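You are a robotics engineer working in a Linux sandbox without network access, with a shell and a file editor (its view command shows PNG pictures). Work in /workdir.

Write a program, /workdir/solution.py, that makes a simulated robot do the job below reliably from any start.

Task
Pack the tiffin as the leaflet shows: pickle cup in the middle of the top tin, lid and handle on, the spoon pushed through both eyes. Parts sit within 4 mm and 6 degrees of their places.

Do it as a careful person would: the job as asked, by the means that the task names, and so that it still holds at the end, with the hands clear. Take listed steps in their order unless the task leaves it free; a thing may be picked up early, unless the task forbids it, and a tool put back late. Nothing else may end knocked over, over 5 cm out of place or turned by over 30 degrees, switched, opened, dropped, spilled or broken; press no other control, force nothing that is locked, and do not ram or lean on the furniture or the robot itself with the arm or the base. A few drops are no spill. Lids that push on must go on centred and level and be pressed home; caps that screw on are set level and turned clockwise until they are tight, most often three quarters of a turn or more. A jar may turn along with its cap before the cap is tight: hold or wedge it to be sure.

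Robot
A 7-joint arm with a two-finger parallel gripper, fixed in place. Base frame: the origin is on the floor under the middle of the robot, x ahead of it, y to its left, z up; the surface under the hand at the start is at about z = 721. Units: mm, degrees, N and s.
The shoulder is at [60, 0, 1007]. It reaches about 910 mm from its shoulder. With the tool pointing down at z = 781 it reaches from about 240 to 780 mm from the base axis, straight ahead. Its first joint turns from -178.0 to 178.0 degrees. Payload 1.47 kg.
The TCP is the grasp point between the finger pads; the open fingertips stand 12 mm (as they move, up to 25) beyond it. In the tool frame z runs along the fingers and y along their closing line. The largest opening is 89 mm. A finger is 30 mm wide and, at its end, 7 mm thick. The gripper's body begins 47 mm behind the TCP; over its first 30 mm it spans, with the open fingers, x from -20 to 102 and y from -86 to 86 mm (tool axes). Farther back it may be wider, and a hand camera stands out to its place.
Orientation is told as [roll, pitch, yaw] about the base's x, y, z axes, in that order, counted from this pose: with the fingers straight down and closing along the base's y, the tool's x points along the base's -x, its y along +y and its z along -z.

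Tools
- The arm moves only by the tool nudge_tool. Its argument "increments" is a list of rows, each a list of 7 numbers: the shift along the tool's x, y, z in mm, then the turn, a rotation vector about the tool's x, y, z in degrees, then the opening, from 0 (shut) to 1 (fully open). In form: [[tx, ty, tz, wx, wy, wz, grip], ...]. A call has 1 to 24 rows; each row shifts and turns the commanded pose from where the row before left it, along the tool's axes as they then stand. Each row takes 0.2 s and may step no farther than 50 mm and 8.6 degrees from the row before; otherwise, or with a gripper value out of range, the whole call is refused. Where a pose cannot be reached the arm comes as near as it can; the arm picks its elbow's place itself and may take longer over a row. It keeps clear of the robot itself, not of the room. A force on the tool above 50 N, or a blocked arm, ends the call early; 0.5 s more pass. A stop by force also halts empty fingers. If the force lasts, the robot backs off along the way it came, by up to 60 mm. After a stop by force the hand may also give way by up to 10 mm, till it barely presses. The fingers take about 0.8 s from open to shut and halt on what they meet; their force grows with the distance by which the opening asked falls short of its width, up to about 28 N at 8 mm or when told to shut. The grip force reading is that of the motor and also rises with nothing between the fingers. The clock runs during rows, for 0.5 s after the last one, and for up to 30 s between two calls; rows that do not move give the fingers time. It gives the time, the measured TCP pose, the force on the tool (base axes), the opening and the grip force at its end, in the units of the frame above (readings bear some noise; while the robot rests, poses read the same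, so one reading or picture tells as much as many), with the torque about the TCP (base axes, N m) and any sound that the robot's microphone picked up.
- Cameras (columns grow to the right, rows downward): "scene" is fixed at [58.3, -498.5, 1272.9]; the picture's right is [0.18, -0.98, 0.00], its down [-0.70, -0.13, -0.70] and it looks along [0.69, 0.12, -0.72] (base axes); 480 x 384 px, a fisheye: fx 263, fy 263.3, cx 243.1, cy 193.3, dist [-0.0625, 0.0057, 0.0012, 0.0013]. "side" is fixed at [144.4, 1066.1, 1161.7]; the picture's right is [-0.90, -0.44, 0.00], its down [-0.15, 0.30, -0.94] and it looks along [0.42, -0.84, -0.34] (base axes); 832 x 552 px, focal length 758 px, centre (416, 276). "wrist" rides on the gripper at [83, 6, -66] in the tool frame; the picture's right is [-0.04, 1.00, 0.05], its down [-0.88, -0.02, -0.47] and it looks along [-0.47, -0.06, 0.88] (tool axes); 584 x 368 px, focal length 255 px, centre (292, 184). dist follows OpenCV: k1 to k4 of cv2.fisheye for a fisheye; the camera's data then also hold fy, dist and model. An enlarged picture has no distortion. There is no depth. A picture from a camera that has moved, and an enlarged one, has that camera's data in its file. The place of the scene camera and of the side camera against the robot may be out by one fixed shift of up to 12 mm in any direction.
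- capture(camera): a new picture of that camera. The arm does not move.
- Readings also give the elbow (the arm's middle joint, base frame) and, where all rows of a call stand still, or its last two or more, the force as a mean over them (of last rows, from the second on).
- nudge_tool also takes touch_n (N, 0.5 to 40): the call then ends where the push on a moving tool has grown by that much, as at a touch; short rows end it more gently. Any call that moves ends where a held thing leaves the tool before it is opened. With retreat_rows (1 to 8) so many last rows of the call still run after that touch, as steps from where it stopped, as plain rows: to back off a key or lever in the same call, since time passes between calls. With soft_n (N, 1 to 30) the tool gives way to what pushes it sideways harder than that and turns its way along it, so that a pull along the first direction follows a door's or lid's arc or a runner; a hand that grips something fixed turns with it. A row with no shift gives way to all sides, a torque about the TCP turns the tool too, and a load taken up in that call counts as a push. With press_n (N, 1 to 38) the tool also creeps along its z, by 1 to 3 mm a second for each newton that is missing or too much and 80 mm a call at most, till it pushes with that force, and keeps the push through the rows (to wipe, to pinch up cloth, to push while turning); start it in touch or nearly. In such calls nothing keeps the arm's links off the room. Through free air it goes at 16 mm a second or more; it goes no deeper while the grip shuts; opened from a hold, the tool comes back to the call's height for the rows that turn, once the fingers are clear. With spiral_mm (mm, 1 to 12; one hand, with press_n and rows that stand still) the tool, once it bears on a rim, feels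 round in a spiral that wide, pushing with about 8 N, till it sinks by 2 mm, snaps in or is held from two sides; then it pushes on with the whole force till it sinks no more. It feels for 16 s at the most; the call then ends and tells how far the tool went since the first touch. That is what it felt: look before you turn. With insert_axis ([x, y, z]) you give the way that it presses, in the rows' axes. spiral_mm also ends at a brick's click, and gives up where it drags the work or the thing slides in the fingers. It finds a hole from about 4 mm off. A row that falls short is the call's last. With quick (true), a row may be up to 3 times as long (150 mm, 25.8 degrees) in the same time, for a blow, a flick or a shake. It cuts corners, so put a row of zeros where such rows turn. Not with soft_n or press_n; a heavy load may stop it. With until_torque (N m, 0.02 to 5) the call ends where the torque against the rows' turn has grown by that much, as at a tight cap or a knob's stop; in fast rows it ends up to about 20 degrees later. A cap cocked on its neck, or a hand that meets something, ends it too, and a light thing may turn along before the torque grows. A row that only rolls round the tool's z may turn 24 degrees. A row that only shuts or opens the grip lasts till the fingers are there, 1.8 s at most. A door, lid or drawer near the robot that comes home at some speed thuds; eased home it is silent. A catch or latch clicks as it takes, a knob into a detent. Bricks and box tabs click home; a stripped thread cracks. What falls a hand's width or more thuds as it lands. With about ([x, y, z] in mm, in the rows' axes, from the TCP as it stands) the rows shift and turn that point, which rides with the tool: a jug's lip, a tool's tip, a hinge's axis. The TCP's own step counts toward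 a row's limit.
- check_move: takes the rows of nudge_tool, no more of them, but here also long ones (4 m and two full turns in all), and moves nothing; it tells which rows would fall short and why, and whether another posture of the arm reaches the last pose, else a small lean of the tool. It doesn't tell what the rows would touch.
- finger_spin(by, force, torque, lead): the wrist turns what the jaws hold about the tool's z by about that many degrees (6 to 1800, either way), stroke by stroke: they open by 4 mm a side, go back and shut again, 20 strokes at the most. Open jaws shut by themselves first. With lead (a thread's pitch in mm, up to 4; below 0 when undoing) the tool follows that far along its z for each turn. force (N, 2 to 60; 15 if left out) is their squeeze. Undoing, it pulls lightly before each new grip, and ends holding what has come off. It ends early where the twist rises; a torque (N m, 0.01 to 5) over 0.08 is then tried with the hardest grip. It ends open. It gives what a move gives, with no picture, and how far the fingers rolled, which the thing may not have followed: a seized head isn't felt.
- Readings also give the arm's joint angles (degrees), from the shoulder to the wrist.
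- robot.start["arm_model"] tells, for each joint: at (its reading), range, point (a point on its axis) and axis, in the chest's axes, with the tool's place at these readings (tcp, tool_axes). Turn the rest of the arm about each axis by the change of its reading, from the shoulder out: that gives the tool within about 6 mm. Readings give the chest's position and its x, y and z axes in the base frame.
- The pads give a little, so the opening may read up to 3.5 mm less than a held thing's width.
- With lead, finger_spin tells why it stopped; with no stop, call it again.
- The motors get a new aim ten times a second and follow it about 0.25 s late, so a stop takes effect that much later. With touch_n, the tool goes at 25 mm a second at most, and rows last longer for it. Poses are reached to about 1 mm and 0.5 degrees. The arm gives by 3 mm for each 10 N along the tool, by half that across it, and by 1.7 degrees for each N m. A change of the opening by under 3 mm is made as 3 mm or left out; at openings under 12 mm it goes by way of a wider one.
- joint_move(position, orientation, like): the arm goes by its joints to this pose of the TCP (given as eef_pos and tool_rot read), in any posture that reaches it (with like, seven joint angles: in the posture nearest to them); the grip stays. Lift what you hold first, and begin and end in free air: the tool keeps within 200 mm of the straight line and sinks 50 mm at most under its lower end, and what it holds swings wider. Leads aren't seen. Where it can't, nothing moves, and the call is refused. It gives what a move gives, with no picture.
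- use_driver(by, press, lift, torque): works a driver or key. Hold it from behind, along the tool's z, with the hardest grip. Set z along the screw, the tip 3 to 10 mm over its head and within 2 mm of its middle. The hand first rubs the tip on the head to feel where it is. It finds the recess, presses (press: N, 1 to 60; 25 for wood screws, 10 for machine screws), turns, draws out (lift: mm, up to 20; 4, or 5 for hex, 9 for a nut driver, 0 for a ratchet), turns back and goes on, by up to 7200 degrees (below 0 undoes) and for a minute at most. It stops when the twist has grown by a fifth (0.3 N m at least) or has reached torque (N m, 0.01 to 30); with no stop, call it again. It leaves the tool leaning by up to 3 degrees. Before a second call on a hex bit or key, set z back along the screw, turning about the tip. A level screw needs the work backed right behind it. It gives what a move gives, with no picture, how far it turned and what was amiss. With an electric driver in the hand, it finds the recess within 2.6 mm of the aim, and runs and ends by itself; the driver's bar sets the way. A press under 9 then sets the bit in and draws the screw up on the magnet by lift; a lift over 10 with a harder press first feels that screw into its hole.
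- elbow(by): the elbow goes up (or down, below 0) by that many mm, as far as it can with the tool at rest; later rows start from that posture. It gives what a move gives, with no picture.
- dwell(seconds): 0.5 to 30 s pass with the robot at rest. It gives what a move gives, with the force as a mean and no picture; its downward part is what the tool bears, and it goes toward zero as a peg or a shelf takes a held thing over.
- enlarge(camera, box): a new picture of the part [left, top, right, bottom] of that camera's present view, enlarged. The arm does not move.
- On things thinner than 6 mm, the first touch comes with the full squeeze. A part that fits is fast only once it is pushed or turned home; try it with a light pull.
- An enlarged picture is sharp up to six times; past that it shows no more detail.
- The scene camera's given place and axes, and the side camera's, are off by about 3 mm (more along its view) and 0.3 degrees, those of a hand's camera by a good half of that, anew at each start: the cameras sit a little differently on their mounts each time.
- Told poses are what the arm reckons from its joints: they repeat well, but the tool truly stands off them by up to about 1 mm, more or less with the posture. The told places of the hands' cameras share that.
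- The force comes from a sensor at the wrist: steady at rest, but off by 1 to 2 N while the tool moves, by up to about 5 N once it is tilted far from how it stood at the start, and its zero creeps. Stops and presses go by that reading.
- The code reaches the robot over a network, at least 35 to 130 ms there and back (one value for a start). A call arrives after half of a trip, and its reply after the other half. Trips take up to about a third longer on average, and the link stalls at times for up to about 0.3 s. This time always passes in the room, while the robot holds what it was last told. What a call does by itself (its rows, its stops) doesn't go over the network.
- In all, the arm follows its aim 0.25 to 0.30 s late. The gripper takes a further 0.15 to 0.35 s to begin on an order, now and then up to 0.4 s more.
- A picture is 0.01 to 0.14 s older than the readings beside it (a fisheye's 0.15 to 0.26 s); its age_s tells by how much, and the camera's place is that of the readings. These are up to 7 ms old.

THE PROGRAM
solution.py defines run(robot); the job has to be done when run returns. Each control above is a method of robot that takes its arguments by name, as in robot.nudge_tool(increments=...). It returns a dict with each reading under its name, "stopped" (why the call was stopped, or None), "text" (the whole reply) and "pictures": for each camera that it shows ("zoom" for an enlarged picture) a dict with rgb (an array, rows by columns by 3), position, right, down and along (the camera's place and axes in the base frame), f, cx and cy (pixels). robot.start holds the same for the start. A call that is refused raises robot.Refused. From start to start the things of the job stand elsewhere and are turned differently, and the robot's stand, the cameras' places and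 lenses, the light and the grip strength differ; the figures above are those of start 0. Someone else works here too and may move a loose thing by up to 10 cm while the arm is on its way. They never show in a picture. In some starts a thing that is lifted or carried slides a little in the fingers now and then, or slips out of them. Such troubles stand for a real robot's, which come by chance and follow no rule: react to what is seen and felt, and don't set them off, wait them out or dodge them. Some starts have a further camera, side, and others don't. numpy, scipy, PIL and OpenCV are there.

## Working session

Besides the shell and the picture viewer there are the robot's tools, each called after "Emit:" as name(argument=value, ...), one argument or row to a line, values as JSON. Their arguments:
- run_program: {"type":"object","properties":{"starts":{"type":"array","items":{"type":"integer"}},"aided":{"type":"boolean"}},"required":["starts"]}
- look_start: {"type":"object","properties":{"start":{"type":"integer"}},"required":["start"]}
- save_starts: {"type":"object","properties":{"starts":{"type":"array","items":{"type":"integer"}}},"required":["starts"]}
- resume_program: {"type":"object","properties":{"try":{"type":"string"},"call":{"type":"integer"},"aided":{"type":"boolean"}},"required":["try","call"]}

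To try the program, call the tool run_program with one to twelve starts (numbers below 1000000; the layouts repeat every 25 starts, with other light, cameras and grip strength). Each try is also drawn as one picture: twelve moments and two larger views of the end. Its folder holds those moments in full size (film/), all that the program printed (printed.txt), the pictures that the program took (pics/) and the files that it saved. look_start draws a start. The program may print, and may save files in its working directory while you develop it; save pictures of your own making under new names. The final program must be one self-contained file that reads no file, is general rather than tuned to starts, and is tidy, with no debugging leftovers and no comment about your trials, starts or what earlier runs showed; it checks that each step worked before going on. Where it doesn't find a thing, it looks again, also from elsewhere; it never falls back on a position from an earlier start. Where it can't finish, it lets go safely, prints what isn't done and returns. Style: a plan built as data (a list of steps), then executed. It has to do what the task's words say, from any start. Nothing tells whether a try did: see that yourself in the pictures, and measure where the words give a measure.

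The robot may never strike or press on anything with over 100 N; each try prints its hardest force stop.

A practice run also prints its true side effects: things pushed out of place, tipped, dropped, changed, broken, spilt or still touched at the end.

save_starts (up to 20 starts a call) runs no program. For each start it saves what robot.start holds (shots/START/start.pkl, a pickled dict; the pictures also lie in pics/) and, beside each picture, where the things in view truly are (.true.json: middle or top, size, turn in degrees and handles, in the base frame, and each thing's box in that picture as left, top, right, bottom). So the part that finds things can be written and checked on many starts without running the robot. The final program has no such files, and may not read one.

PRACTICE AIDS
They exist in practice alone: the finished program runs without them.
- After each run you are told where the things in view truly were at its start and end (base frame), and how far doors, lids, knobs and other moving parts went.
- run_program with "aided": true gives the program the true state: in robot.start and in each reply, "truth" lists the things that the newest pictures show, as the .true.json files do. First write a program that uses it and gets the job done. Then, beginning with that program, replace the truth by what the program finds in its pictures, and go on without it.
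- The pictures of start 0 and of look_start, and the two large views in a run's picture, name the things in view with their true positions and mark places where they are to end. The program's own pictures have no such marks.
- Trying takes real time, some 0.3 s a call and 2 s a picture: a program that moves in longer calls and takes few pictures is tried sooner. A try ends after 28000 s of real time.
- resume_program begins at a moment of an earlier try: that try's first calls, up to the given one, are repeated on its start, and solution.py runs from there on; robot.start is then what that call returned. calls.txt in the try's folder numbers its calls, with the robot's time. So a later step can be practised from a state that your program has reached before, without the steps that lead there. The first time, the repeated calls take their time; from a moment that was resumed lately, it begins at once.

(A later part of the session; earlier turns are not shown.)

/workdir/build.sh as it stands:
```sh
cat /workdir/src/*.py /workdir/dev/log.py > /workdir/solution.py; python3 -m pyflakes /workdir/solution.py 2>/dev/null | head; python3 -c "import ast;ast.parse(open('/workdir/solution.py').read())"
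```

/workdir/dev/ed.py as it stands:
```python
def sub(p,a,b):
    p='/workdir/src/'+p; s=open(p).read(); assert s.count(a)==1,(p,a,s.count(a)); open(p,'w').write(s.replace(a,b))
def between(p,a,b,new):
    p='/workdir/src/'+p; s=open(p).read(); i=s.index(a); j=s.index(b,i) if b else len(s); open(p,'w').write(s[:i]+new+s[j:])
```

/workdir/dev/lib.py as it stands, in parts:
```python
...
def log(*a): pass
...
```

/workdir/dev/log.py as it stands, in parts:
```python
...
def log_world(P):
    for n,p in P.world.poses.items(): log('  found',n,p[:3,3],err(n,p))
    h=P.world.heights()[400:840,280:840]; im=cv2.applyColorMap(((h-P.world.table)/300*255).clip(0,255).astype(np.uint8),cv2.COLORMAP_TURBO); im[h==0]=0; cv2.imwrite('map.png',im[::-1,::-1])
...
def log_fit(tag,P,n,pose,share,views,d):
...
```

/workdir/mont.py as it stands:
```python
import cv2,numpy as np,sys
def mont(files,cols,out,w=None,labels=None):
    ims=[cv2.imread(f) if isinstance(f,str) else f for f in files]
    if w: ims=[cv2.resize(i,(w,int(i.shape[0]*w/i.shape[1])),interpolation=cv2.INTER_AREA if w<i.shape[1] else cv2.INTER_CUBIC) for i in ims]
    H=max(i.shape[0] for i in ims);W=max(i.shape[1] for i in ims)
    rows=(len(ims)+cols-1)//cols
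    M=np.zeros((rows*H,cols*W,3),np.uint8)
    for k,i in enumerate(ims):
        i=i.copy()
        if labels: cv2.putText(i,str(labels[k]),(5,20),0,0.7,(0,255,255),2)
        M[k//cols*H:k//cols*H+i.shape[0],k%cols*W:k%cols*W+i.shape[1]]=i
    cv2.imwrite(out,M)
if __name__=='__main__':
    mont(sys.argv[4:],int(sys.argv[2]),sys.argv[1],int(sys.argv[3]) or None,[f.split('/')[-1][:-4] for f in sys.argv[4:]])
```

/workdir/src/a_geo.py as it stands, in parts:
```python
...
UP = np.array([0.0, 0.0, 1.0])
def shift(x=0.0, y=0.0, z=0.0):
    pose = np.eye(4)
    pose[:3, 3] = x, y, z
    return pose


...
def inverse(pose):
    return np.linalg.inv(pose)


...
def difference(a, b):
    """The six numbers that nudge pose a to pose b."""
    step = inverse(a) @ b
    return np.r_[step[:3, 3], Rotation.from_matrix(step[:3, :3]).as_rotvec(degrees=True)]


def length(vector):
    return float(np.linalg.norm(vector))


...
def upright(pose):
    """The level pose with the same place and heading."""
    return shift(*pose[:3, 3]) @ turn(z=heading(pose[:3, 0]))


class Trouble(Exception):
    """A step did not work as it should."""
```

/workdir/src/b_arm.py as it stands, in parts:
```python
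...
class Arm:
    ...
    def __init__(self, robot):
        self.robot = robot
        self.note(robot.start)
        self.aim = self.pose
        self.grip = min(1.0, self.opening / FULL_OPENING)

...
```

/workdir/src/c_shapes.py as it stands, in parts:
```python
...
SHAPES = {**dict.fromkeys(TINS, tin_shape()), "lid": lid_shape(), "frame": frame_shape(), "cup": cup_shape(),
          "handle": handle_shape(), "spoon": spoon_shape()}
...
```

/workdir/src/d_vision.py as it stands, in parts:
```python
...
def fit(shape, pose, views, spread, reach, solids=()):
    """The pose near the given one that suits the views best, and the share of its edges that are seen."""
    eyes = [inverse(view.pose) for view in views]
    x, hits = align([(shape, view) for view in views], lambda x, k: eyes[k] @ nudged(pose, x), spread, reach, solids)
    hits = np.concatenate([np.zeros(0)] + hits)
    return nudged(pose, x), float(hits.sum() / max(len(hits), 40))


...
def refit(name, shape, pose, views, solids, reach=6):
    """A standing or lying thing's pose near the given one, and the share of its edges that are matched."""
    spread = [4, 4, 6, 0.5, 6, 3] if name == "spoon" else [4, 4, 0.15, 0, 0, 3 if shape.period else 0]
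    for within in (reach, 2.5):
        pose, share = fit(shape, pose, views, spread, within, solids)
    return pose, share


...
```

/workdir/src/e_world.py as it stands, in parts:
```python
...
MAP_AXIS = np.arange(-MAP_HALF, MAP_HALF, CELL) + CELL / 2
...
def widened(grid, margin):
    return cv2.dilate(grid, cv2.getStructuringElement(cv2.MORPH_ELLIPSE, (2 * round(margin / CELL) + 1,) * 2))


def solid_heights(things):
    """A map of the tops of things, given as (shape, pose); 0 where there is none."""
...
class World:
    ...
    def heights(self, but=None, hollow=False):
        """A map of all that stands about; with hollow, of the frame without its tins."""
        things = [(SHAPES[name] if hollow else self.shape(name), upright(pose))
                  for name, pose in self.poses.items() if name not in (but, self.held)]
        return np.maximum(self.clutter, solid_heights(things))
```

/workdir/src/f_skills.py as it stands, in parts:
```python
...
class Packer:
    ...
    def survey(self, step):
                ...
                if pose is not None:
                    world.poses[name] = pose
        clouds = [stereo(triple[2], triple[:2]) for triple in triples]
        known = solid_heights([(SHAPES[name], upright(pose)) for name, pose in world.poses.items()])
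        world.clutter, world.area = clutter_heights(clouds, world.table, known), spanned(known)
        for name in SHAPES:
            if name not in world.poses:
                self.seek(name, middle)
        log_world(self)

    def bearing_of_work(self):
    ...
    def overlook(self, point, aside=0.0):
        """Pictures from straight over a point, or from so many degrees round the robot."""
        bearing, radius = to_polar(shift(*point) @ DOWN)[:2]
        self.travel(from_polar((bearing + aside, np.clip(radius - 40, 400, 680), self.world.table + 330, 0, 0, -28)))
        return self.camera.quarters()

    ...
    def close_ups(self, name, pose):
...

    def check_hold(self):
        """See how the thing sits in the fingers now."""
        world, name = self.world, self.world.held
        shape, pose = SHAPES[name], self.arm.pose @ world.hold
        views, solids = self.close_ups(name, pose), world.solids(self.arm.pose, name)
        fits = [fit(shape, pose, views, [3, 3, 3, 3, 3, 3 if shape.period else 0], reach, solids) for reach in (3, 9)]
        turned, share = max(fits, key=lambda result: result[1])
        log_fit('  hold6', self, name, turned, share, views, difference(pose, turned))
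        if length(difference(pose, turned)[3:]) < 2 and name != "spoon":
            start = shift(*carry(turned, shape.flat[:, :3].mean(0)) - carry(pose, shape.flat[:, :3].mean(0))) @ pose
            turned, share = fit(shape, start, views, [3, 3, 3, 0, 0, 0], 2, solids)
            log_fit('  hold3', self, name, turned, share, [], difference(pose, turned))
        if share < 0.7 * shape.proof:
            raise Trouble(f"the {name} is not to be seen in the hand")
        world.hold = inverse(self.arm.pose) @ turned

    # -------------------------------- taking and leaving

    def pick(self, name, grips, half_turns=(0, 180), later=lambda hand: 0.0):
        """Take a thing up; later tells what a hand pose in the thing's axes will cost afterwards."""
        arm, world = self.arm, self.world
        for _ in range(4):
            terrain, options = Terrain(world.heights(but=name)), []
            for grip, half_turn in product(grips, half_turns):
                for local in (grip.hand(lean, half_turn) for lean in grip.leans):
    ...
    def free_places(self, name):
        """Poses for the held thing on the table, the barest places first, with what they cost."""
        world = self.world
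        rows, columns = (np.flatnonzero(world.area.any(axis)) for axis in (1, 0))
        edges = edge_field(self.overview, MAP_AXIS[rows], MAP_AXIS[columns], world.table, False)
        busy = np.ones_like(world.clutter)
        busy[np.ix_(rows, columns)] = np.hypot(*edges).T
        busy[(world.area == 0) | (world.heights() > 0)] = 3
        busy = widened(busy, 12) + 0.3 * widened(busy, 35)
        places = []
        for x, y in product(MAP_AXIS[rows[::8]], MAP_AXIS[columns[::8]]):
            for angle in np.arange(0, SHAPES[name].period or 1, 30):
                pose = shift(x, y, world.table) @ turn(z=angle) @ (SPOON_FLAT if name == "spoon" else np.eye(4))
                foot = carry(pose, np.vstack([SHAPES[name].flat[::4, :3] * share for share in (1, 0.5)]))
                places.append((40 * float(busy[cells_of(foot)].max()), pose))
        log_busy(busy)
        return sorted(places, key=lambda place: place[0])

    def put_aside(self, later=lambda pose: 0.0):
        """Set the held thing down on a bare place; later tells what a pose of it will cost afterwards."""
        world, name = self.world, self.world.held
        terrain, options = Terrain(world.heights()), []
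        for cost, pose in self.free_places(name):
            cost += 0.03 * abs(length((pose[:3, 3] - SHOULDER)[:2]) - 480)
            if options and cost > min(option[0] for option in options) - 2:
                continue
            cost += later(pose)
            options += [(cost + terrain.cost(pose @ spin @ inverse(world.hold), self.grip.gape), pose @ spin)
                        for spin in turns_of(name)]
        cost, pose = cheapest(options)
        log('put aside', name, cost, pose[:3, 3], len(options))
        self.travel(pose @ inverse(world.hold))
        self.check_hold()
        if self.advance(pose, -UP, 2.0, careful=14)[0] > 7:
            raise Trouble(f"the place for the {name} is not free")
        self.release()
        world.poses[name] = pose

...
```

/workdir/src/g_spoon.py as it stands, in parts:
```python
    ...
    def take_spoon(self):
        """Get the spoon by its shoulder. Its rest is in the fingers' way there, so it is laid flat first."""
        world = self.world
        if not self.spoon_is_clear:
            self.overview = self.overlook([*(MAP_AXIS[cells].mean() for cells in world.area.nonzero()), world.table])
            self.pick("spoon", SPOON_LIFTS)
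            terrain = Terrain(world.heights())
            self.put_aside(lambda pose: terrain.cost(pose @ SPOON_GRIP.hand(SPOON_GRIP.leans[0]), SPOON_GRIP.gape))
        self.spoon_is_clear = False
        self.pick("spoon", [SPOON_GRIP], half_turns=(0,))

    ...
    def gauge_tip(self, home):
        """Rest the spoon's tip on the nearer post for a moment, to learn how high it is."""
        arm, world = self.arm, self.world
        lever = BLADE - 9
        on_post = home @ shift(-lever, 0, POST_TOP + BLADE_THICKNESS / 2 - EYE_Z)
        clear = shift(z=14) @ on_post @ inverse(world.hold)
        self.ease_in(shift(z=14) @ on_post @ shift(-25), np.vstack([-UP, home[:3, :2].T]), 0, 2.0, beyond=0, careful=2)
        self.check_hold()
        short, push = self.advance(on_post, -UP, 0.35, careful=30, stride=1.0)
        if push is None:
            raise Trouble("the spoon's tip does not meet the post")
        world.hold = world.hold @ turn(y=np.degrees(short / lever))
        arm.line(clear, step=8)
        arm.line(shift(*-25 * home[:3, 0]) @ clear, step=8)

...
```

```bash
cd /workdir && sed -n '/STEP pickle/,/STEP lid/p' runs/018_start0/log.txt | tail -26 | cut -c1-150 | sed 's/  */ /g';  sed -n '/STEP lid/,$p' runs/018_start0/log.txt | grep -v -E "stride|glance|search|travel lift 0|seating|top is|advance None" | cut -c1-150 | sed 's/  */ /g'
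```

```text
[418 508s] stride 0.8 [-0.11 -0.35 1.13] [-0.07 0.03 0.1 ]
[419 510s] stride 0.0 [ 0.19 -0.15 -0.37] [-0.06 0.04 0.13]
[419 510s] advance None [ 0.19 -0.15 -0.37]
[420 510s] hold6 cup 0.95 [ 0.73 -0.93 -0.55 -0.74 -0.47 0. ] err [-0.2 -0.4 -1.7] 0.0 tilt 0 f32.jpg
[420 510s] hold3 cup 0.96 [-0.54 0.2 0.28 0. -0. 0. ] err [ 0.2 1.3 -0.9] 0.0 tilt 0 
[421 510s] top frame 0.86 [-0.25 0.07 0. ] err [ 0.8 0.9 -0.8] -0.3 tilt 0 f33.jpg
[421 510s] top is err [ 0.2 0.8 -0.8] 0.0 tilt 0
[424 514s] stride 22.08 [ 0.2 0.51 -0.27] [0.14 0.02 0.07]
[425 515s] stride 20.88 [ 0.2 -0.69 0.23] [ 0.05 -0.11 0.03]
[426 516s] stride 19.68 [-0.1 0.21 -0.07] [-0.08 -0.14 0.01]
[427 518s] stride 18.48 [-0.2 -0.19 -0.07] [0.05 0.1 0.06]
[428 519s] stride 17.28 [-0.2 -0.29 0.03] [0.05 0. 0.06]
[429 521s] stride 16.08 [-0.4 0.71 0.03] [-0.01 -0.13 0.14]
[430 522s] stride 14.88 [ 0.8 -0.29 0.03] [-0.05 -0.24 0.16]
[431 524s] stride 13.68 [-0.4 -0.29 -0.37] [-0.01 -0.19 0.12]
[432 525s] stride 12.48 [0.5 0.41 0.13] [-0.05 -0.08 0.2 ]
[433 526s] stride 11.28 [-0.5 0.11 0.33] [-0.04 -0.05 0.19]
[434 528s] stride 10.08 [ 0.7 -0.69 0.03] [-0.11 0.03 0.11]
[435 529s] stride 8.88 [-0.4 0.31 0.03] [-0.08 -0.09 -0.01]
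[436 530s] stride 7.68 [-0.5 -0.19 -0.27] [-0.03 0.01 0.12]
[437 532s] stride 6.48 [0.7 0.11 0.63] [ 0.33 -0.25 1.96]
[438 533s] stride 5.28 [0.8 0.21 1.83] [-0.36 -1.02 4.74]
[438 533s] advance [-0.36 -1.02 4.74] [0.8 0.21 0.12]
[451 545s] posts frame 0.9 [-0.05 -0.12 0.07 0. 0. 0.03] err [ 1.2 0.7 -0.7] -0.3 tilt 0 
[451 545s] confirm cup 0.92 [-0.56 -1.76 -1.21 0.78] err [ 0.9 0.2 -1.9] -0.0 tilt 0 f34.jpg
[451 545s] STEP lid on, pressed home
[451 545s] STEP lid on, pressed home
[451 545s] pick lid cost 0.46 (0, 0, 11.5) [ 29.62 373.52 756.21 -0.38 -0. 0. ] 297.54
[458 550s] track lid 0.76 [-0.82 -0.33 0.3 0. 0. 0. ] err [ 0.9 0.3 -1.5] -0.0 tilt 0 f35.jpg
[462 561s] track lid 0.9 [-0.29 0.37 0.26 0. 0. 0. ] err [ 0.6 0.6 -1.2] -0.0 tilt 0 f36.jpg
[472 575s] take: short by -0.07
[473 577s] take: opening 25.2 28.5
[475 579s] hold6 lid 0.93 [-0.18 -0.3 0.58 0.25 -0.34 0. ] err [ 1.3 -0.1 -0.7] 0.0 tilt 0 f37.jpg
[475 579s] hold3 lid 0.9 [-0.3 -0.35 0.53 0. 0. 0. ] err [ 1.2 -0.1 -0.8] -0.0 tilt 0 
[486 590s] track frame 0.81 [ 0.04 -0.35 -0.05 0. 0. -0.13] err [ 1.5 0.8 -0.8] -0.4 tilt 0 f38.jpg
[486 590s] posts frame 0.86 [ 0.02 0.12 -0.03 0. 0. -0.01] err [ 1.4 0.8 -0.8] -0.4 tilt 0 
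[486 590s] top frame 0.8 [ 0.31 -0.02 0. ] err [ 1.7 0.8 -0.8] -0.4 tilt 0 
[488 592s] hold6 lid 0.87 [ 0.06 0.47 -0.47 0.21 -0.43 0. ] err [ 1.1 0.5 -0.8] -0.0 tilt 0 f39.jpg
[488 592s] hold3 lid 0.83 [-0.06 0.4 -0.52 -0. -0. 0. ] err [ 1.1 0.4 -0.8] 0.0 tilt 0 
[505 614s] hold6 lid 0.9 [ 0.25 -0.23 0.3 0.23 -0.54 0. ] err [ 0.1 0.6 -1. ] -0.0 tilt 0 f40.jpg
[505 614s] hold3 lid 0.83 [ 0.12 -0.3 0.22 0. -0. 0. ] err [ 0. 0.5 -1.1] -0.0 tilt 0 
[506 614s] top frame 0.9 [-0.42 0.16 0. ] err [ 1. 1. -0.8] -0.4 tilt 0 f41.jpg
[520 633s] advance [-0.49 -0.21 3.2 ] [ 0.15 -0.12 3.19]
[522 636s] press 2.35 0.3
[523 637s] press 2.74 1.8
[524 638s] press 3.48 2.9
[525 640s] press 4.79 3.2
[526 641s] press 8.13 3.2
[527 642s] press 9.74 3.3
[528 644s] press 12.31 3.3
[529 645s] press 13.94 3.3
[530 647s] press 16.76 3.2
[543 659s] posts frame 0.88 [ 0.16 0.06 -0.07 0. 0. 0.1 ] err [ 1.3 1. -0.9] -0.3 tilt 0 
[543 659s] confirm lid 0.83 [ 0.3 -1.24 0.1 0.9 ] err [ 0.6 0.3 -1.2] -0.0 tilt 0 f42.jpg
[543 659s] STEP handle over both posts
[543 659s] pick handle cost 2.44 (0, 0, 36.0) [ 49.01 569.42 781.23 -36.77 -0. 0. ] 493.87
[550 662s] track handle 0.96 [ 0.05 1.31 -0.05 0. 0. -0.1 ] err [ 1.2 1. -1. ] -0.3 tilt 0 f43.jpg
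[554 671s] track handle 0.92 [-0.04 0.2 -0.09 0. 0. 0. ] err [ 1. 0.9 -1.1] -0.3 tilt 0 f44.jpg
[564 686s] take: short by 0.3
[565 688s] take: opening 15.5 27.9
[567 690s] hold6 handle 0.97 [-0.45 -0. 0.05 0.14 0.41 -0.37] err [ 0.2 -0.1 -1.5] 0.3 tilt 1 f45.jpg
[567 690s] hold3 handle 0.95 [-0.47 -0.27 -0.61 -0. 0. -0. ] err [ 0.4 -0.2 -2.2] 0.7 tilt 1 
[578 700s] track frame 0.92 [-0.08 -0.11 -0.02 0. 0. 0.04] err [ 1.4 0.9 -0.9] -0.3 tilt 0 f46.jpg
[578 700s] posts frame 0.93 [0. 0.05 0.03 0. 0. 0.04] err [ 1.4 0.9 -0.8] -0.2 tilt 0 
[578 700s] top frame 0.9 [0.19 0.02 0. ] err [ 1.6 0.9 -0.8] -0.2 tilt 0 
[580 702s] hold6 handle 0.44 [ 0.2 0.14 1.13 -0.62 0.41 -0.3 ] err [ 1. 0.4 -1. ] 0.5 tilt 1 f47.jpg
[580 702s] hold3 handle 0.42 [ 0.29 -0.09 0.54 -0. 0. -0. ] err [ 1.2 0.5 -1.6] 0.8 tilt 1 
[580 702s] TROUBLE the handle is not to be seen in the hand
[580 702s] STEP handle over both posts
[591 710s] track frame 0.92 [-0.06 0.08 -0.02 0. 0. -0.02] err [ 1.3 0.8 -0.9] -0.2 tilt 0 f48.jpg
[591 710s] posts frame 0.93 [ 0. -0. 0.02 0. 0. 0. ] err [ 1.3 0.8 -0.8] -0.2 tilt 0 
[591 710s] top frame 0.91 [-0. 0.01 0. ] err [ 1.3 0.8 -0.8] -0.2 tilt 0 
[593 712s] hold6 handle 0.49 [ 0.32 -0.13 -0.01 -1.24 -0.52 -0.1 ] err [ 1.2 -0.1 -2.4] 0.6 tilt 1 f49.jpg
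[593 712s] hold3 handle 0.45 [ 0.24 -0.09 0.25 0. 0. 0. ] err [ 1.1 -0.1 -2.1] 0.7 tilt 1 
[593 712s] TROUBLE the handle is not to be seen in the hand
[593 712s] STEP handle over both posts
[604 720s] track frame 0.92 [ 0.14 -0.08 0.02 0. 0. -0.05] err [ 1.4 1. -0.8] -0.3 tilt 0 f50.jpg
[604 720s] posts frame 0.93 [ 0. 0.01 -0.01 0. 0. 0.01] err [ 1.4 1. -0.8] -0.3 tilt 0 
[604 720s] top frame 0.9 [ 0.02 -0. 0. ] err [ 1.4 1. -0.8] -0.3 tilt 0 
[606 722s] hold6 handle 0.5 [ 0.01 0.08 1.07 -0.7 0.5 -0.28] err [ 0.8 0.2 -1.1] 0.5 tilt 1 f51.jpg
[606 722s] hold3 handle 0.48 [ 0.11 -0.11 0.41 0. -0. -0. ] err [ 1. 0.2 -1.8] 0.8 tilt 1 
[631 756s] advance [ 0.32 -0.16 3.31] [ 0.04 0.17 -0.46]
[643 766s] posts frame 0.86 [-0.16 0.07 -0.21 0. 0. -0.02] err [ 1.3 0.8 -1. ] -0.3 tilt 0 
[643 766s] confirm handle 0.82 [ 1.06 0.01 -0.22 0.37] err [ 1.3 0.9 -1.3] 0.4 tilt 0 f52.jpg
[643 766s] STEP spoon through both eyes
[649 770s] pick spoon cost 0.54 (24, 0, -8) [ 52.01 505.06 756.96 -35.71 -0.43 0.46] 431.04
[662 781s] track spoon 0.99 [-0.41 0.88 0.11 0.3 -0.44 -0. ] err [ 1.2 1. -1.1] -0.3 tilt 0 f53.jpg
[668 794s] track spoon 1.0 [-0.06 0.85 0.12 -0.11 -0.1 0.02] err [ 0.4 1. -1. ] -0.3 tilt 0 f54.jpg
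[678 808s] take: short by 0.08
[679 810s] take: opening 6.7 28.3
[682 812s] hold6 spoon 0.99 [ 0.03 -0.17 1.31 0.11 1.34 -0.16] err [ 0.4 1.1 -0.1] -0.4 tilt 0 f55.jpg
[682 812s] put aside spoon 20.92 [436.25 183.75 725.45] 12
[686 819s] hold6 spoon 0.89 [0.04 0.17 2.44 0.18 0.86 0.07] err [ 1.3 -0.3 3.1] 0.4 tilt 0 f56.jpg
[692 837s] advance [-0.11 -0.29 4.2 ] [ 0.67 -0.28 7.43]
[692 837s] TROUBLE the place for the spoon is not free
[692 837s] END cpu 59.97
```

```bash
cd /workdir && python3 mont.py v/a.png 2 900 runs/018_start0/f47.jpg runs/018_start0/f56.jpg runs/018_start0/f41.jpg runs/018_start0/busy.png
```

```text
(no output)
```

View /workdir/v/a.png

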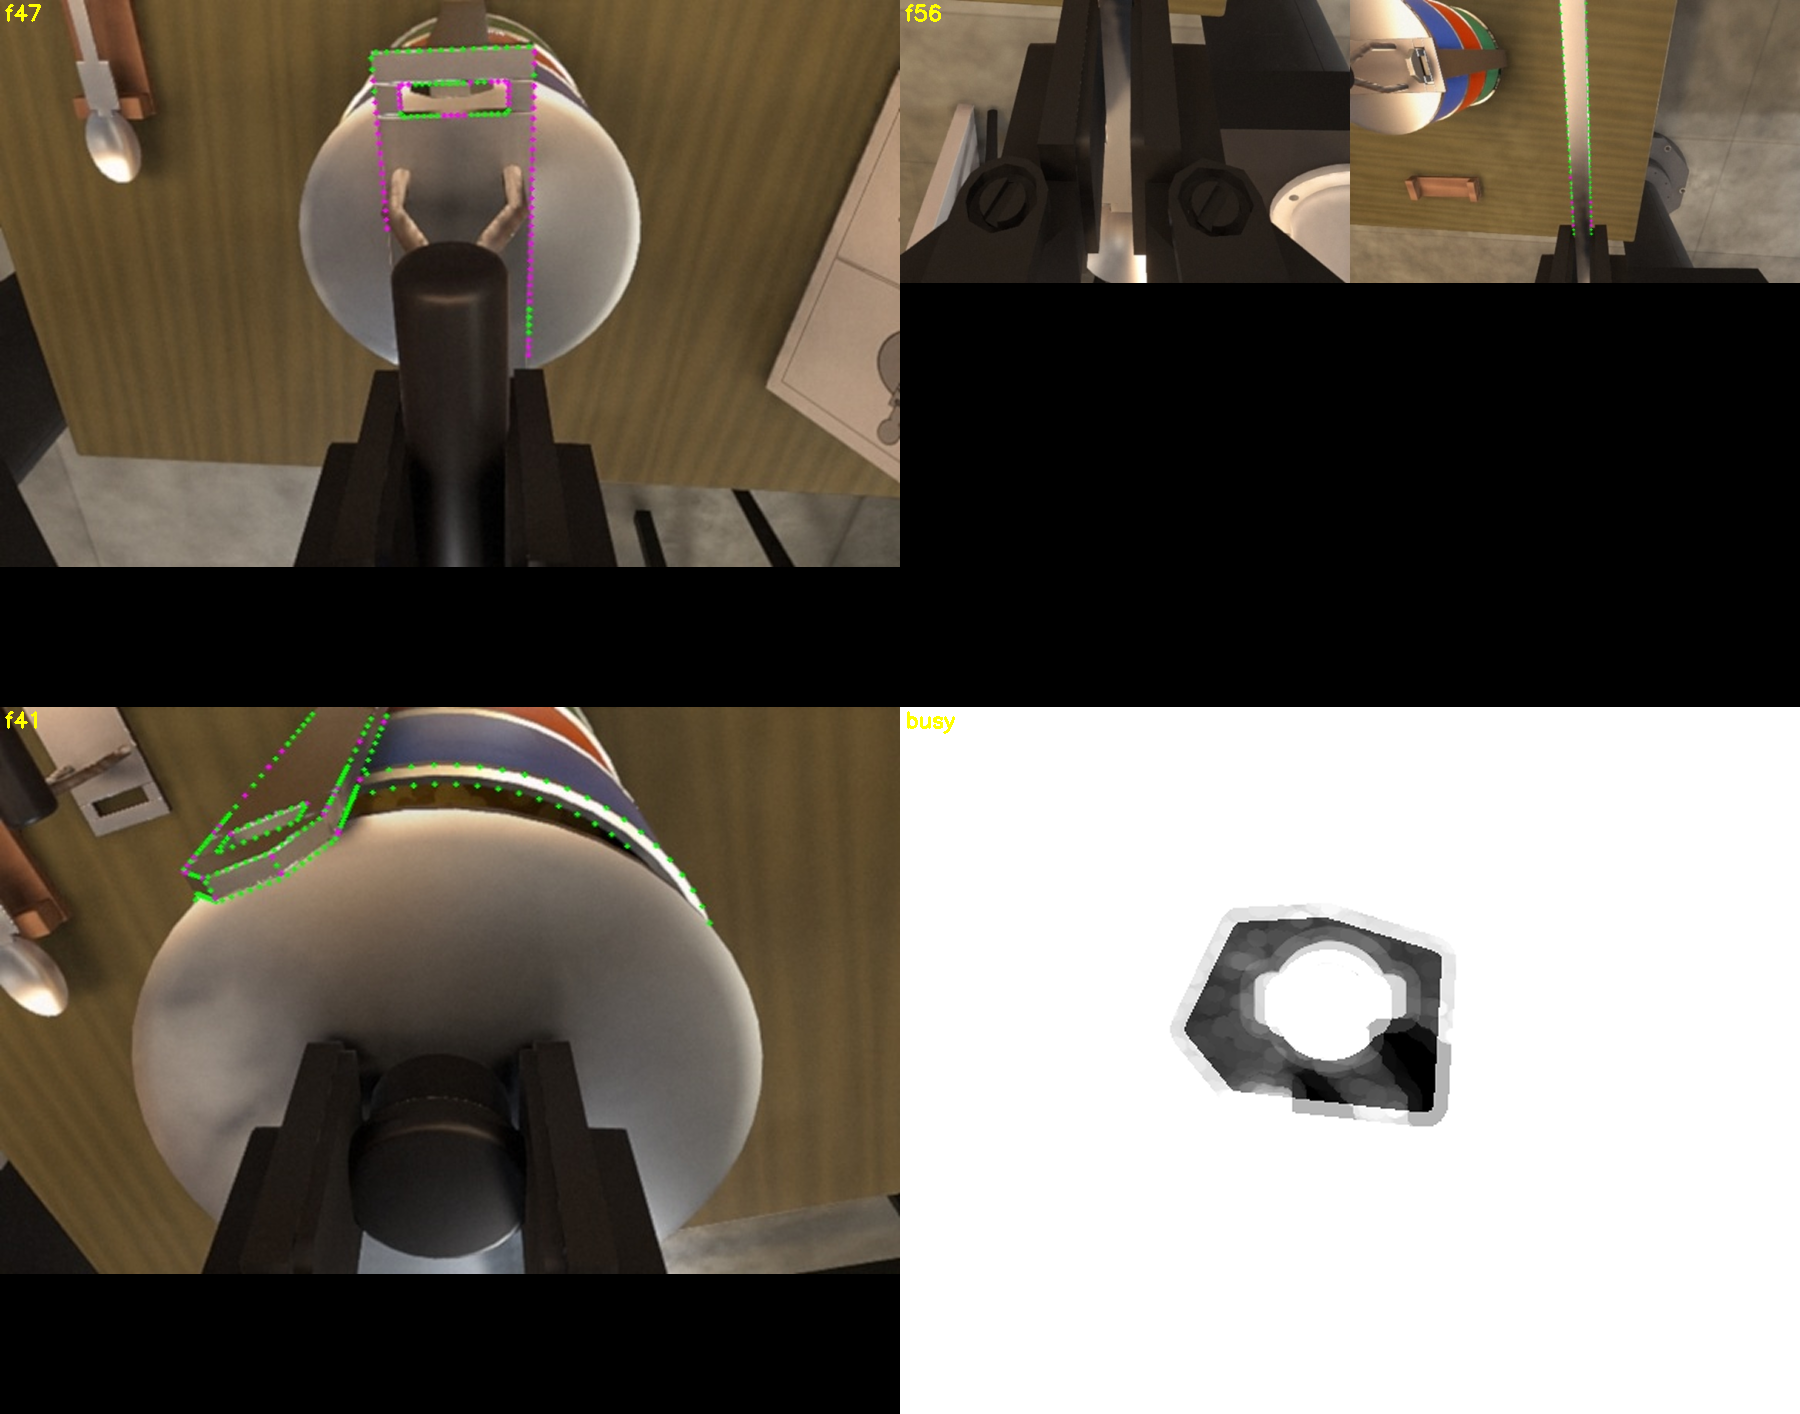

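```bash
cd /workdir/dev && python3 - <<'E'
from ed import *
F='f_skills.py'
sub('b_arm.py','''                self.aim = self.pose
            if strides''','''                self.aim = shift(*0.25 * (self.pose - self.aim)[:3, 3]) @ self.aim
            if strides''')
between(F,'    def check_hold','    # -------------------------------- taking','''    def check_hold(self):
        """See how the thing sits in the fingers now. One picture tells depth and tilt only roughly."""
        world, name = self.world, self.world.held
        shape, before = SHAPES[name], self.arm.pose @ world.hold
        views, solids = self.close_ups(name, before), world.solids(self.arm.pose, name)
        twist = 3 if shape.period else 0
        pose, share = fit(shape, before, views, [3, 3, 0, 0, 0, twist], 3, solids)
        log_fit('  hold2', self, name, pose, share, views, difference(before, pose))
        for reach in (3, 9):
            slid, match = fit(shape, before, views, [3, 3, 3, 3, 3, twist], reach, solids)
            if match > share + 0.12 and length(difference(before, slid)[2:5]) > 2:
                pose, share = slid, match
                log_fit('  SLID', self, name, pose, share, views, difference(before, pose))
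        if share < 0.5 * shape.proof:
            raise Trouble(f"the {name} is not to be seen in the hand")
        world.hold = inverse(self.arm.pose) @ pose

''')
sub(F,'''busy[(world.area == 0) | (world.heights() > 0)] = 3''','''busy[(busy == 0) | (world.area == 0) | (world.heights() > 0)] = 3''')
sub(F,'''careful=14)[0] > 7:''','''careful=18)[0] > 11:''')
sub(F,'''        log_world(self)
''','''        world.area[widened(solid_heights([(SHAPES["spoon"], upright(world.poses["spoon"]))]), 16) > 0] = 0
        log_world(self)
''')
G='g_spoon.py'
sub(G,'''            self.overview = self.overlook([*(MAP_AXIS[cells].mean() for cells in world.area.nonzero()), world.table])
''','''            middle = [*(MAP_AXIS[cells].mean() for cells in world.area.nonzero()), world.table]
            self.overview = self.overlook(middle, -14) + self.overlook(middle, 14)
''')
E
sh ../build.sh; cat > /workdir/lg <<'E'
#!/bin/sh
# usage: lg rundir from to
sed -n "/STEP $2/,/STEP ${3:-zzz}/p" /workdir/runs/$1*/log.txt | grep -v -E "stride|glance|search|travel lift 0|seating|top is|advance None${4:+|$4}" | cut -c1-150 | sed 's/  */ /g'
E
chmod +x /workdir/lg
```

```text
(no output)
```

Emit:
run_program(
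  starts=[0],
  aided=true,
)

```text
start 0: the program ran to its end; ended at 1004 s after 830 calls; force stops 0; side effects: tiffin spoon is still touched; picture: runs/019_start0/film.png
truly, at the start (base frame, mm): tiffin frame middle [535.0, 332.0, 809.0], turned -90.0 degrees; green tiffin tin middle [496.0, 540.0, 745.0], turned -20.0 degrees; red tiffin tin middle [602.0, 172.0, 745.0], turned -21.0 degrees; blue tiffin tin middle [647.0, 468.0, 745.0], turned -45.0 degrees; pickle cup middle [684.0, 337.0, 734.0], turned 84.0 degrees; tiffin lid middle [383.0, 184.0, 735.0], turned 161.0 degrees; tiffin handle middle [431.0, 429.0, 750.0], turned -94.0 degrees; locking spoon middle [369.0, 407.0, 739.0], turned -92.0 degrees; spoon rest middle [369.0, 395.0, 730.0], turned -92.0 degrees
truly, at the end (base frame, mm): tiffin frame middle [535.0, 332.0, 809.0], turned -90.0 degrees; green tiffin tin middle [536.0, 333.0, 749.0], turned 9.0 degrees; red tiffin tin middle [535.0, 332.0, 791.0], turned 59.0 degrees; blue tiffin tin middle [536.0, 332.0, 833.0], turned -75.0 degrees; pickle cup middle [535.0, 332.0, 834.0], turned 34.0 degrees; tiffin lid middle [536.0, 332.0, 865.0], turned -159.0 degrees; tiffin handle middle [536.0, 333.0, 907.0], turned -90.0 degrees; locking spoon middle [538.0, 182.0, 887.0], turned -90.0 degrees; spoon rest middle [369.0, 395.0, 730.0], turned -92.0 degrees; leaflet middle [829.0, 365.0, 854.0], turned -98.0 degrees
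spoon through both eyes: the spoon does not go into its place
```

```bash
cd /workdir && ./lg 019 green spoon "hold2|track|posts|top |take|press"; ./lg 019 spoon | head -40; grep stride runs/019*/log.txt | sed -n '20,32p' | cut -c1-100
```

```text
[84 49s] STEP green tin into the frame
[84 49s] pick green tin cost 3.94 (0, 47.5, 32) [ 54.86 690.53 777.05 -5.14 -0. 0. ] 614.77
[158 181s] advance [-0.85 -0.52 4.44] [-0.15 0.08 -0.07]
[171 194s] confirm green tin 0.96 [-0.14 -1.67 -0.25 0.75] err [ 1.6 0.8 -1.2] 0.0 tilt 0 f08.jpg
[171 194s] STEP red tin onto the green one
[171 194s] pick red tin cost 3.94 (0, 47.5, 32) [ 13.19 549.78 777.05 23.19 0. 0. ] 474.09
[245 294s] advance [ 0.17 -0.26 4.47] [-0.24 -0.14 0.02]
[258 306s] confirm red tin 0.98 [-0.34 0.22 -0.3 0.6 ] err [ 1.7 0.6 -1.2] -0.0 tilt 0 f16.jpg
[258 306s] STEP blue tin onto the red one
[258 306s] pick blue tin cost 8.08 (0, 47.5, 32) [ 40.75 715.07 777.69 -49.25 3.03 -2.61] 628.16
[330 398s] advance [-0.11 0.09 3.03] [ 0.12 -0.43 0.59]
[343 410s] confirm blue tin 0.96 [-0.84 0. 0.09 0.18] err [ 1.1 1.1 -0.7] 0.0 tilt 0 f24.jpg
[343 410s] STEP pickle cup into the middle of the blue tin
[343 410s] pick cup cost 67.69 (0, 0, 8) [ 28.58 710.47 753.41 -111.42 -7.45 -2.92] 622.84
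[415 505s] advance [0.02 0.29 4.5 ] [-0.33 0.43 0.09]
[428 517s] confirm cup 0.96 [-0.94 0.34 -0.86 0.36] err [ 0.6 -0.2 -1.9] 0.0 tilt 0 f32.jpg
[428 517s] pick lid cost 0.46 (0, 0, 11.5) [ 29.63 373.6 756.3 -0.37 -0. 0. ] 297.63
[498 606s] advance [-0.77 0.01 3.08] [-0.02 0.29 3.15]
[521 632s] confirm lid 0.83 [-0.11 -0.67 0.04 0.88] err [ 0.6 0.8 -1.1] 0.0 tilt 0 f40.jpg
[521 632s] pick handle cost 2.33 (0, 0, 36.0) [ 49.02 569.48 781.31 -36.8 -0. 0. ] 493.94
[583 710s] advance [ 0.24 -0.43 4.85] [-0.19 0.01 -0.27]
[595 720s] confirm handle 0.86 [ 0.05 -0.51 -0.23 0.3 ] err [ 0.3 0.9 -1. ] -0.5 tilt 0 f46.jpg
[595 720s] STEP spoon through both eyes
[595 720s] STEP spoon through both eyes
[606 727s] pick spoon cost 0.52 (24, 0, -8) [ 52.02 505.06 756.74 -35.7 -0.42 0.34] 430.52
[619 738s] track spoon 0.99 [-0.53 0.95 0.14 0.33 -0.24 0.05] err [ 1.1 1. -1.3] -0.2 tilt 0 f47.jpg
[625 751s] track spoon 1.0 [ 0.14 0.61 0.2 0.17 -0.21 -0. ] err [ 0.5 1.1 -1.1] -0.2 tilt 0 f48.jpg
[635 765s] take: short by 0.13
[636 767s] take: opening 6.7 28.1
[639 768s] hold2 spoon 0.96 [ 0. 0.39 0. -0. -0. -0.12] err [-0.6 0.6 -1.5] -0.4 tilt 0 f49.jpg
[639 768s] put aside spoon 44.51 [516.25 503.75 725.51] 61
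[643 777s] hold2 spoon 0.8 [ 0. -0.54 0. -0. 0. 0.14] err [0.8 0.9 0.6] 0.1 tilt 1 f50.jpg
[654 802s] advance [-0.14 -0.33 2.27] [-0.16 -0.21 4.48]
[657 807s] pick spoon cost 2.21 (-7, 0, -6.5) [ 48.59 677.78 745.33 78.59 -4.61 -0.93] 598.3
[671 818s] track spoon 0.99 [ 0.16 0.62 -0.48 0.08 -0.18 -0.65] err [1.3 1.4 0. ] 0.3 tilt 1 f51.jpg
[677 833s] track spoon 1.0 [-0.97 -0.67 -1.99 0.04 0.92 0.07] err [ 0.1 1.4 -1.9] 0.4 tilt 1 f52.jpg
[684 842s] take: short by 4.32
[685 844s] take: opening 14.8 27.4
[688 846s] hold2 spoon 0.99 [-0.74 -0.3 -0. 0. 0. 0.82] err [-0.5 1.4 -1.9] 0.2 tilt 1 f53.jpg
[688 846s] thread [np.float64(2.399640009515835), inf]
[699 860s] track frame 0.82 [-0.09 -0.38 0.1 0. 0. 0.02] err [ 1.2 0.7 -0.7] -0.2 tilt 0 f54.jpg
[699 860s] posts frame 0.82 [ 0.01 -0.07 0.01 0. 0. 0.03] err [ 1.3 0.8 -0.7] -0.2 tilt 0 
[699 860s] top frame 0.94 [-0.21 -0.04 0. ] err [ 1.1 0.7 -0.7] -0.2 tilt 0 
[707 870s] hold2 spoon 0.86 [-0.3 0.15 0. 0. 0. -0.05] err [ 0.3 -2.3 -3.2] -0.1 tilt 1 f55.jpg
[720 889s] advance [0.34 0.11 0.3 ] [-0.65 0.57 2.47]
[734 909s] advance [-0.03 -3.56 0.41] [ 0.04 -14.33 0.61]
[737 910s] hold2 spoon 0.87 [ 1.59 0.2 0. 0. -0. 0.01] err [ 0.1 -0.1 -3.1] -0.1 tilt 2 f56.jpg
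[743 918s] advance [-0.12 -3.5 0.49] [ -0.65 -12.54 0.21]
[746 920s] hold2 spoon 0.89 [-0.17 -0.03 0. -0. -0. 0.05] err [ 0.7 -0.5 -2.5] -0.2 tilt 3 f57.jpg
[752 928s] advance [-0.06 -3.53 0.53] [ -0.71 -12.51 0.01]
[755 929s] hold2 spoon 0.86 [ 0.82 -0.36 0. -0. -0. -0.1 ] err [ 1.1 0.2 -2.6] -0.2 tilt 3 f58.jpg
[760 936s] advance [ 0.11 -1.02 0.24] [ -0.27 -11.99 0.36]
[763 937s] hold2 spoon 0.89 [-0.2 0.19 0. -0. 0. 0.13] err [ 0.6 0.6 -2.7] -0.2 tilt 3 f59.jpg
[769 945s] advance [-0.19 -3.79 0.51] [ 0.04 -12.08 -0.14]
[772 946s] hold2 spoon 0.88 [ 0.19 0.17 0. 0. 0. -0.17] err [ 0.9 0.6 -2.4] -0.2 tilt 3 f60.jpg
[778 954s] advance [-0.36 -3.55 0.42] [ 0.17 -11.78 0.56]
[781 955s] hold2 spoon 0.87 [-0.18 -0.05 0. 0. -0. 0.09] err [ 0.9 0.3 -3.1] -0.1 tilt 3 f61.jpg
[787 963s] advance [-0.18 -3.63 0.32] [ 0.04 -11.98 0.56]
[790 965s] hold2 spoon 0.89 [-0.44 0.02 0. -0. -0. 0.07] err [ 0.3 -0.3 -3.1] -0.2 tilt 3 f62.jpg
[795 971s] advance [ 0.19 -2.16 0.23] [ -0.07 -12.3 -0.14]
[798 972s] hold2 spoon 0.89 [ 0.33 0.17 0. 0. -0. -0. ] err [ 0. 0.3 -2.2] -0.2 tilt 3 f63.jpg
[803 979s] advance [ 0.07 -1.17 0.23] [ 0.16 -12.18 0.21]
[806 980s] hold2 spoon 0.89 [-0.08 -0.45 0. -0. -0. 0.02] err [ 1. 0.8 -2.7] -0.1 tilt 3 f64.jpg
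[145 163s]       stride 20.6 [ 0.05 -0.42  0.13] [-0.02  0.    0.09]
[146 165s]       stride 19.4 [-0.15 -0.42  0.53] [0.05 0.02 0.12]
[147 166s]       stride 18.2 [-0.45  0.58  0.03] [-0.02  0.02 -0.02]
[148 167s]       stride 17.0 [-0.25 -0.42  0.43] [0.03 0.03 0.13]
[149 169s]       stride 15.8 [-0.55 -0.62  0.03] [-0.05  0.05  0.08]
[150 170s]       stride 14.6 [0.45 0.48 0.33] [-0.05  0.03  0.13]
[151 172s]       stride 13.4 [ 0.45  0.58 -0.07] [0.02 0.07 0.18]
[152 173s]       stride 12.2 [0.25 0.68 0.23] [-0.03  0.19  0.13]
[153 174s]       stride 11.0 [ 0.15 -0.22  0.13] [0.08 0.02 0.11]
[154 176s]       stride 9.8 [-0.05 -0.12 -0.07] [ 0.13 -0.02  0.21]
[155 177s]       stride 8.6 [ 0.05 -0.32  0.03] [ 0.17 -0.04  0.17]
[156 178s]       stride 7.4 [ 0.05 -0.02 -0.07] [-0.31  0.09  1.32]
[157 180s]       stride 6.2 [-0.05 -0.02  0.93] [-0.54 -0.12  1.95]
```

```bash
cd /workdir/dev && python3 - <<'E'
from ed import *
sub('d_vision.py','''    spread = [4, 4, 6, 0.5, 6, 3] if name == "spoon" else [4, 4, 0.15, 0, 0, 3 if shape.period else 0]
''','''    spread = [4, 4, 0, 0, 0, 3 if shape.period else 0]
    if length((views[0].hand - views[-1].hand)[:3, 3]) > 40:    # two places tell heights, too
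        spread[2:5] = (6, 0.5, 6) if name == "spoon" else (0.15, 0, 0)
''')
sub('g_spoon.py','''-UP, 0.35, careful=30''','''-UP, 0.6, careful=30''')
E
sh ../build.sh
```

```text
(no output)
```

Emit:
run_program(
  starts=[0,1,2,3],
  aided=true,
)

```text
start 0: the program ran to its end; ended at 1120 s after 878 calls; force stops 0; side effects: none; picture: runs/020_start0/film.png
truly, at the start (base frame, mm): tiffin frame middle [535.0, 332.0, 809.0], turned -90.0 degrees; green tiffin tin middle [496.0, 540.0, 745.0], turned -20.0 degrees; red tiffin tin middle [602.0, 172.0, 745.0], turned -21.0 degrees; blue tiffin tin middle [647.0, 468.0, 745.0], turned -45.0 degrees; pickle cup middle [684.0, 337.0, 734.0], turned 84.0 degrees; tiffin lid middle [383.0, 184.0, 735.0], turned 161.0 degrees; tiffin handle middle [431.0, 429.0, 750.0], turned -94.0 degrees; locking spoon middle [369.0, 407.0, 739.0], turned -92.0 degrees; spoon rest middle [369.0, 395.0, 730.0], turned -92.0 degrees
truly, at the end (base frame, mm): tiffin frame middle [535.0, 332.0, 809.0], turned -90.0 degrees; green tiffin tin middle [536.0, 332.0, 749.0], turned 9.0 degrees; red tiffin tin middle [536.0, 333.0, 791.0], turned 97.0 degrees; blue tiffin tin middle [536.0, 333.0, 833.0], turned -65.0 degrees; pickle cup middle [536.0, 333.0, 834.0], turned -76.0 degrees; tiffin lid middle [536.0, 333.0, 865.0], turned -159.0 degrees; tiffin handle middle [535.0, 333.0, 907.0], turned -90.0 degrees; locking spoon middle [535.0, 312.0, 882.0], turned -90.0 degrees; spoon rest middle [369.0, 395.0, 730.0], turned -92.0 degrees; leaflet middle [829.0, 365.0, 854.0], turned -98.0 degrees

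start 1: the program ran to its end; ended at 1094 s after 860 calls; force stops 0; side effects: none; picture: runs/020_start1/film.png
truly, at the start (base frame, mm): tiffin frame middle [522.0, 420.0, 817.0], turned 0.0 degrees; green tiffin tin middle [275.0, 646.0, 753.0], turned 50.0 degrees; red tiffin tin middle [501.0, 581.0, 753.0], turned -153.0 degrees; blue tiffin tin middle [527.0, 270.0, 753.0], turned -168.0 degrees; pickle cup middle [361.0, 530.0, 742.0], turned -166.0 degrees; tiffin lid middle [352.0, 252.0, 743.0], turned -40.0 degrees; tiffin handle middle [353.0, 398.0, 758.0], turned -96.0 degrees; locking spoon middle [263.0, 443.0, 747.0], turned -79.0 degrees; spoon rest middle [254.0, 439.0, 738.0], turned -72.0 degrees
truly, at the end (base frame, mm): tiffin frame middle [522.0, 420.0, 817.0], turned 0.0 degrees; green tiffin tin middle [523.0, 420.0, 757.0], turned -20.0 degrees; red tiffin tin middle [524.0, 421.0, 799.0], turned 137.0 degrees; blue tiffin tin middle [524.0, 420.0, 841.0], turned -166.0 degrees; pickle cup middle [525.0, 420.0, 842.0], turned 165.0 degrees; tiffin lid middle [524.0, 420.0, 873.0], turned -59.0 degrees; tiffin handle middle [521.0, 420.0, 915.0], turned -180.0 degrees; locking spoon middle [502.0, 420.0, 890.0], turned 180.0 degrees; spoon rest middle [254.0, 439.0, 738.0], turned -72.0 degrees; stirring spoon middle [230.0, 743.0, 795.0], turned -102.0 degrees; leaflet middle [739.0, 517.0, 862.0], turned -76.0 degrees; stirring spoon middle [239.0, 786.0, 795.0], turned -102.0 degrees; green pot lid middle [401.0, 777.0, 743.0], turned 31.0 degrees

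start 2: the program ran to its end; ended at 1117 s after 859 calls; force stops 0; side effects: none; picture: runs/020_start2/film.png
truly, at the start (base frame, mm): tiffin frame middle [567.0, 363.0, 823.0], turned -81.0 degrees; green tiffin tin middle [555.0, 578.0, 759.0], turned -50.0 degrees; red tiffin tin middle [513.0, 183.0, 759.0], turned 129.0 degrees; blue tiffin tin middle [412.0, 506.0, 759.0], turned 82.0 degrees; pickle cup middle [601.0, 272.0, 748.0], turned 165.0 degrees; tiffin lid middle [331.0, 211.0, 748.0], turned -147.0 degrees; tiffin handle middle [433.0, 380.0, 764.0], turned 72.0 degrees; locking spoon middle [304.0, 402.0, 753.0], turned -87.0 degrees; spoon rest middle [317.0, 389.0, 744.0], turned -81.0 degrees; leaflet middle [770.0, 439.0, 867.0], turned -91.0 degrees
truly, at the end (base frame, mm): tiffin frame middle [567.0, 363.0, 823.0], turned -81.0 degrees; green tiffin tin middle [569.0, 363.0, 763.0], turned -101.0 degrees; red tiffin tin middle [570.0, 363.0, 805.0], turned -163.0 degrees; blue tiffin tin middle [570.0, 363.0, 847.0], turned 101.0 degrees; pickle cup middle [570.0, 363.0, 848.0], turned 46.0 degrees; tiffin lid middle [570.0, 363.0, 878.0], turned -108.0 degrees; tiffin handle middle [568.0, 363.0, 921.0], turned 99.0 degrees; locking spoon middle [572.0, 343.0, 895.0], turned -81.0 degrees; leaflet middle [770.0, 439.0, 867.0], turned -91.0 degrees; spoon rest middle [317.0, 389.0, 744.0], turned -81.0 degrees

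start 3: the program ran to its end; ended at 1034 s after 820 calls; force stops 0; side effects: none; picture: runs/020_start3/film.png
truly, at the start (base frame, mm): tiffin frame middle [568.0, 43.0, 808.0], turned -170.0 degrees; green tiffin tin middle [306.0, 82.0, 744.0], turned 13.0 degrees; red tiffin tin middle [702.0, 70.0, 744.0], turned 35.0 degrees; blue tiffin tin middle [650.0, 234.0, 744.0], turned -91.0 degrees; pickle cup middle [409.0, 329.0, 733.0], turned -163.0 degrees; tiffin lid middle [294.0, 238.0, 733.0], turned 154.0 degrees; tiffin handle middle [462.0, 179.0, 749.0], turned 94.0 degrees; locking spoon middle [497.0, 284.0, 738.0], turned -179.0 degrees; spoon rest middle [486.0, 282.0, 729.0], turned 171.0 degrees
truly, at the end (base frame, mm): tiffin frame middle [568.0, 43.0, 808.0], turned -170.0 degrees; green tiffin tin middle [569.0, 42.0, 748.0], turned 92.0 degrees; red tiffin tin middle [569.0, 43.0, 790.0], turned 35.0 degrees; blue tiffin tin middle [570.0, 43.0, 832.0], turned -112.0 degrees; pickle cup middle [569.0, 43.0, 833.0], turned 97.0 degrees; tiffin lid middle [570.0, 43.0, 863.0], turned 114.0 degrees; tiffin handle middle [569.0, 43.0, 906.0], turned 10.0 degrees; locking spoon middle [549.0, 40.0, 881.0], turned -170.0 degrees; leaflet middle [497.0, -158.0, 853.0], turned 174.0 degrees; spoon rest middle [486.0, 282.0, 729.0], turned 171.0 degrees
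```

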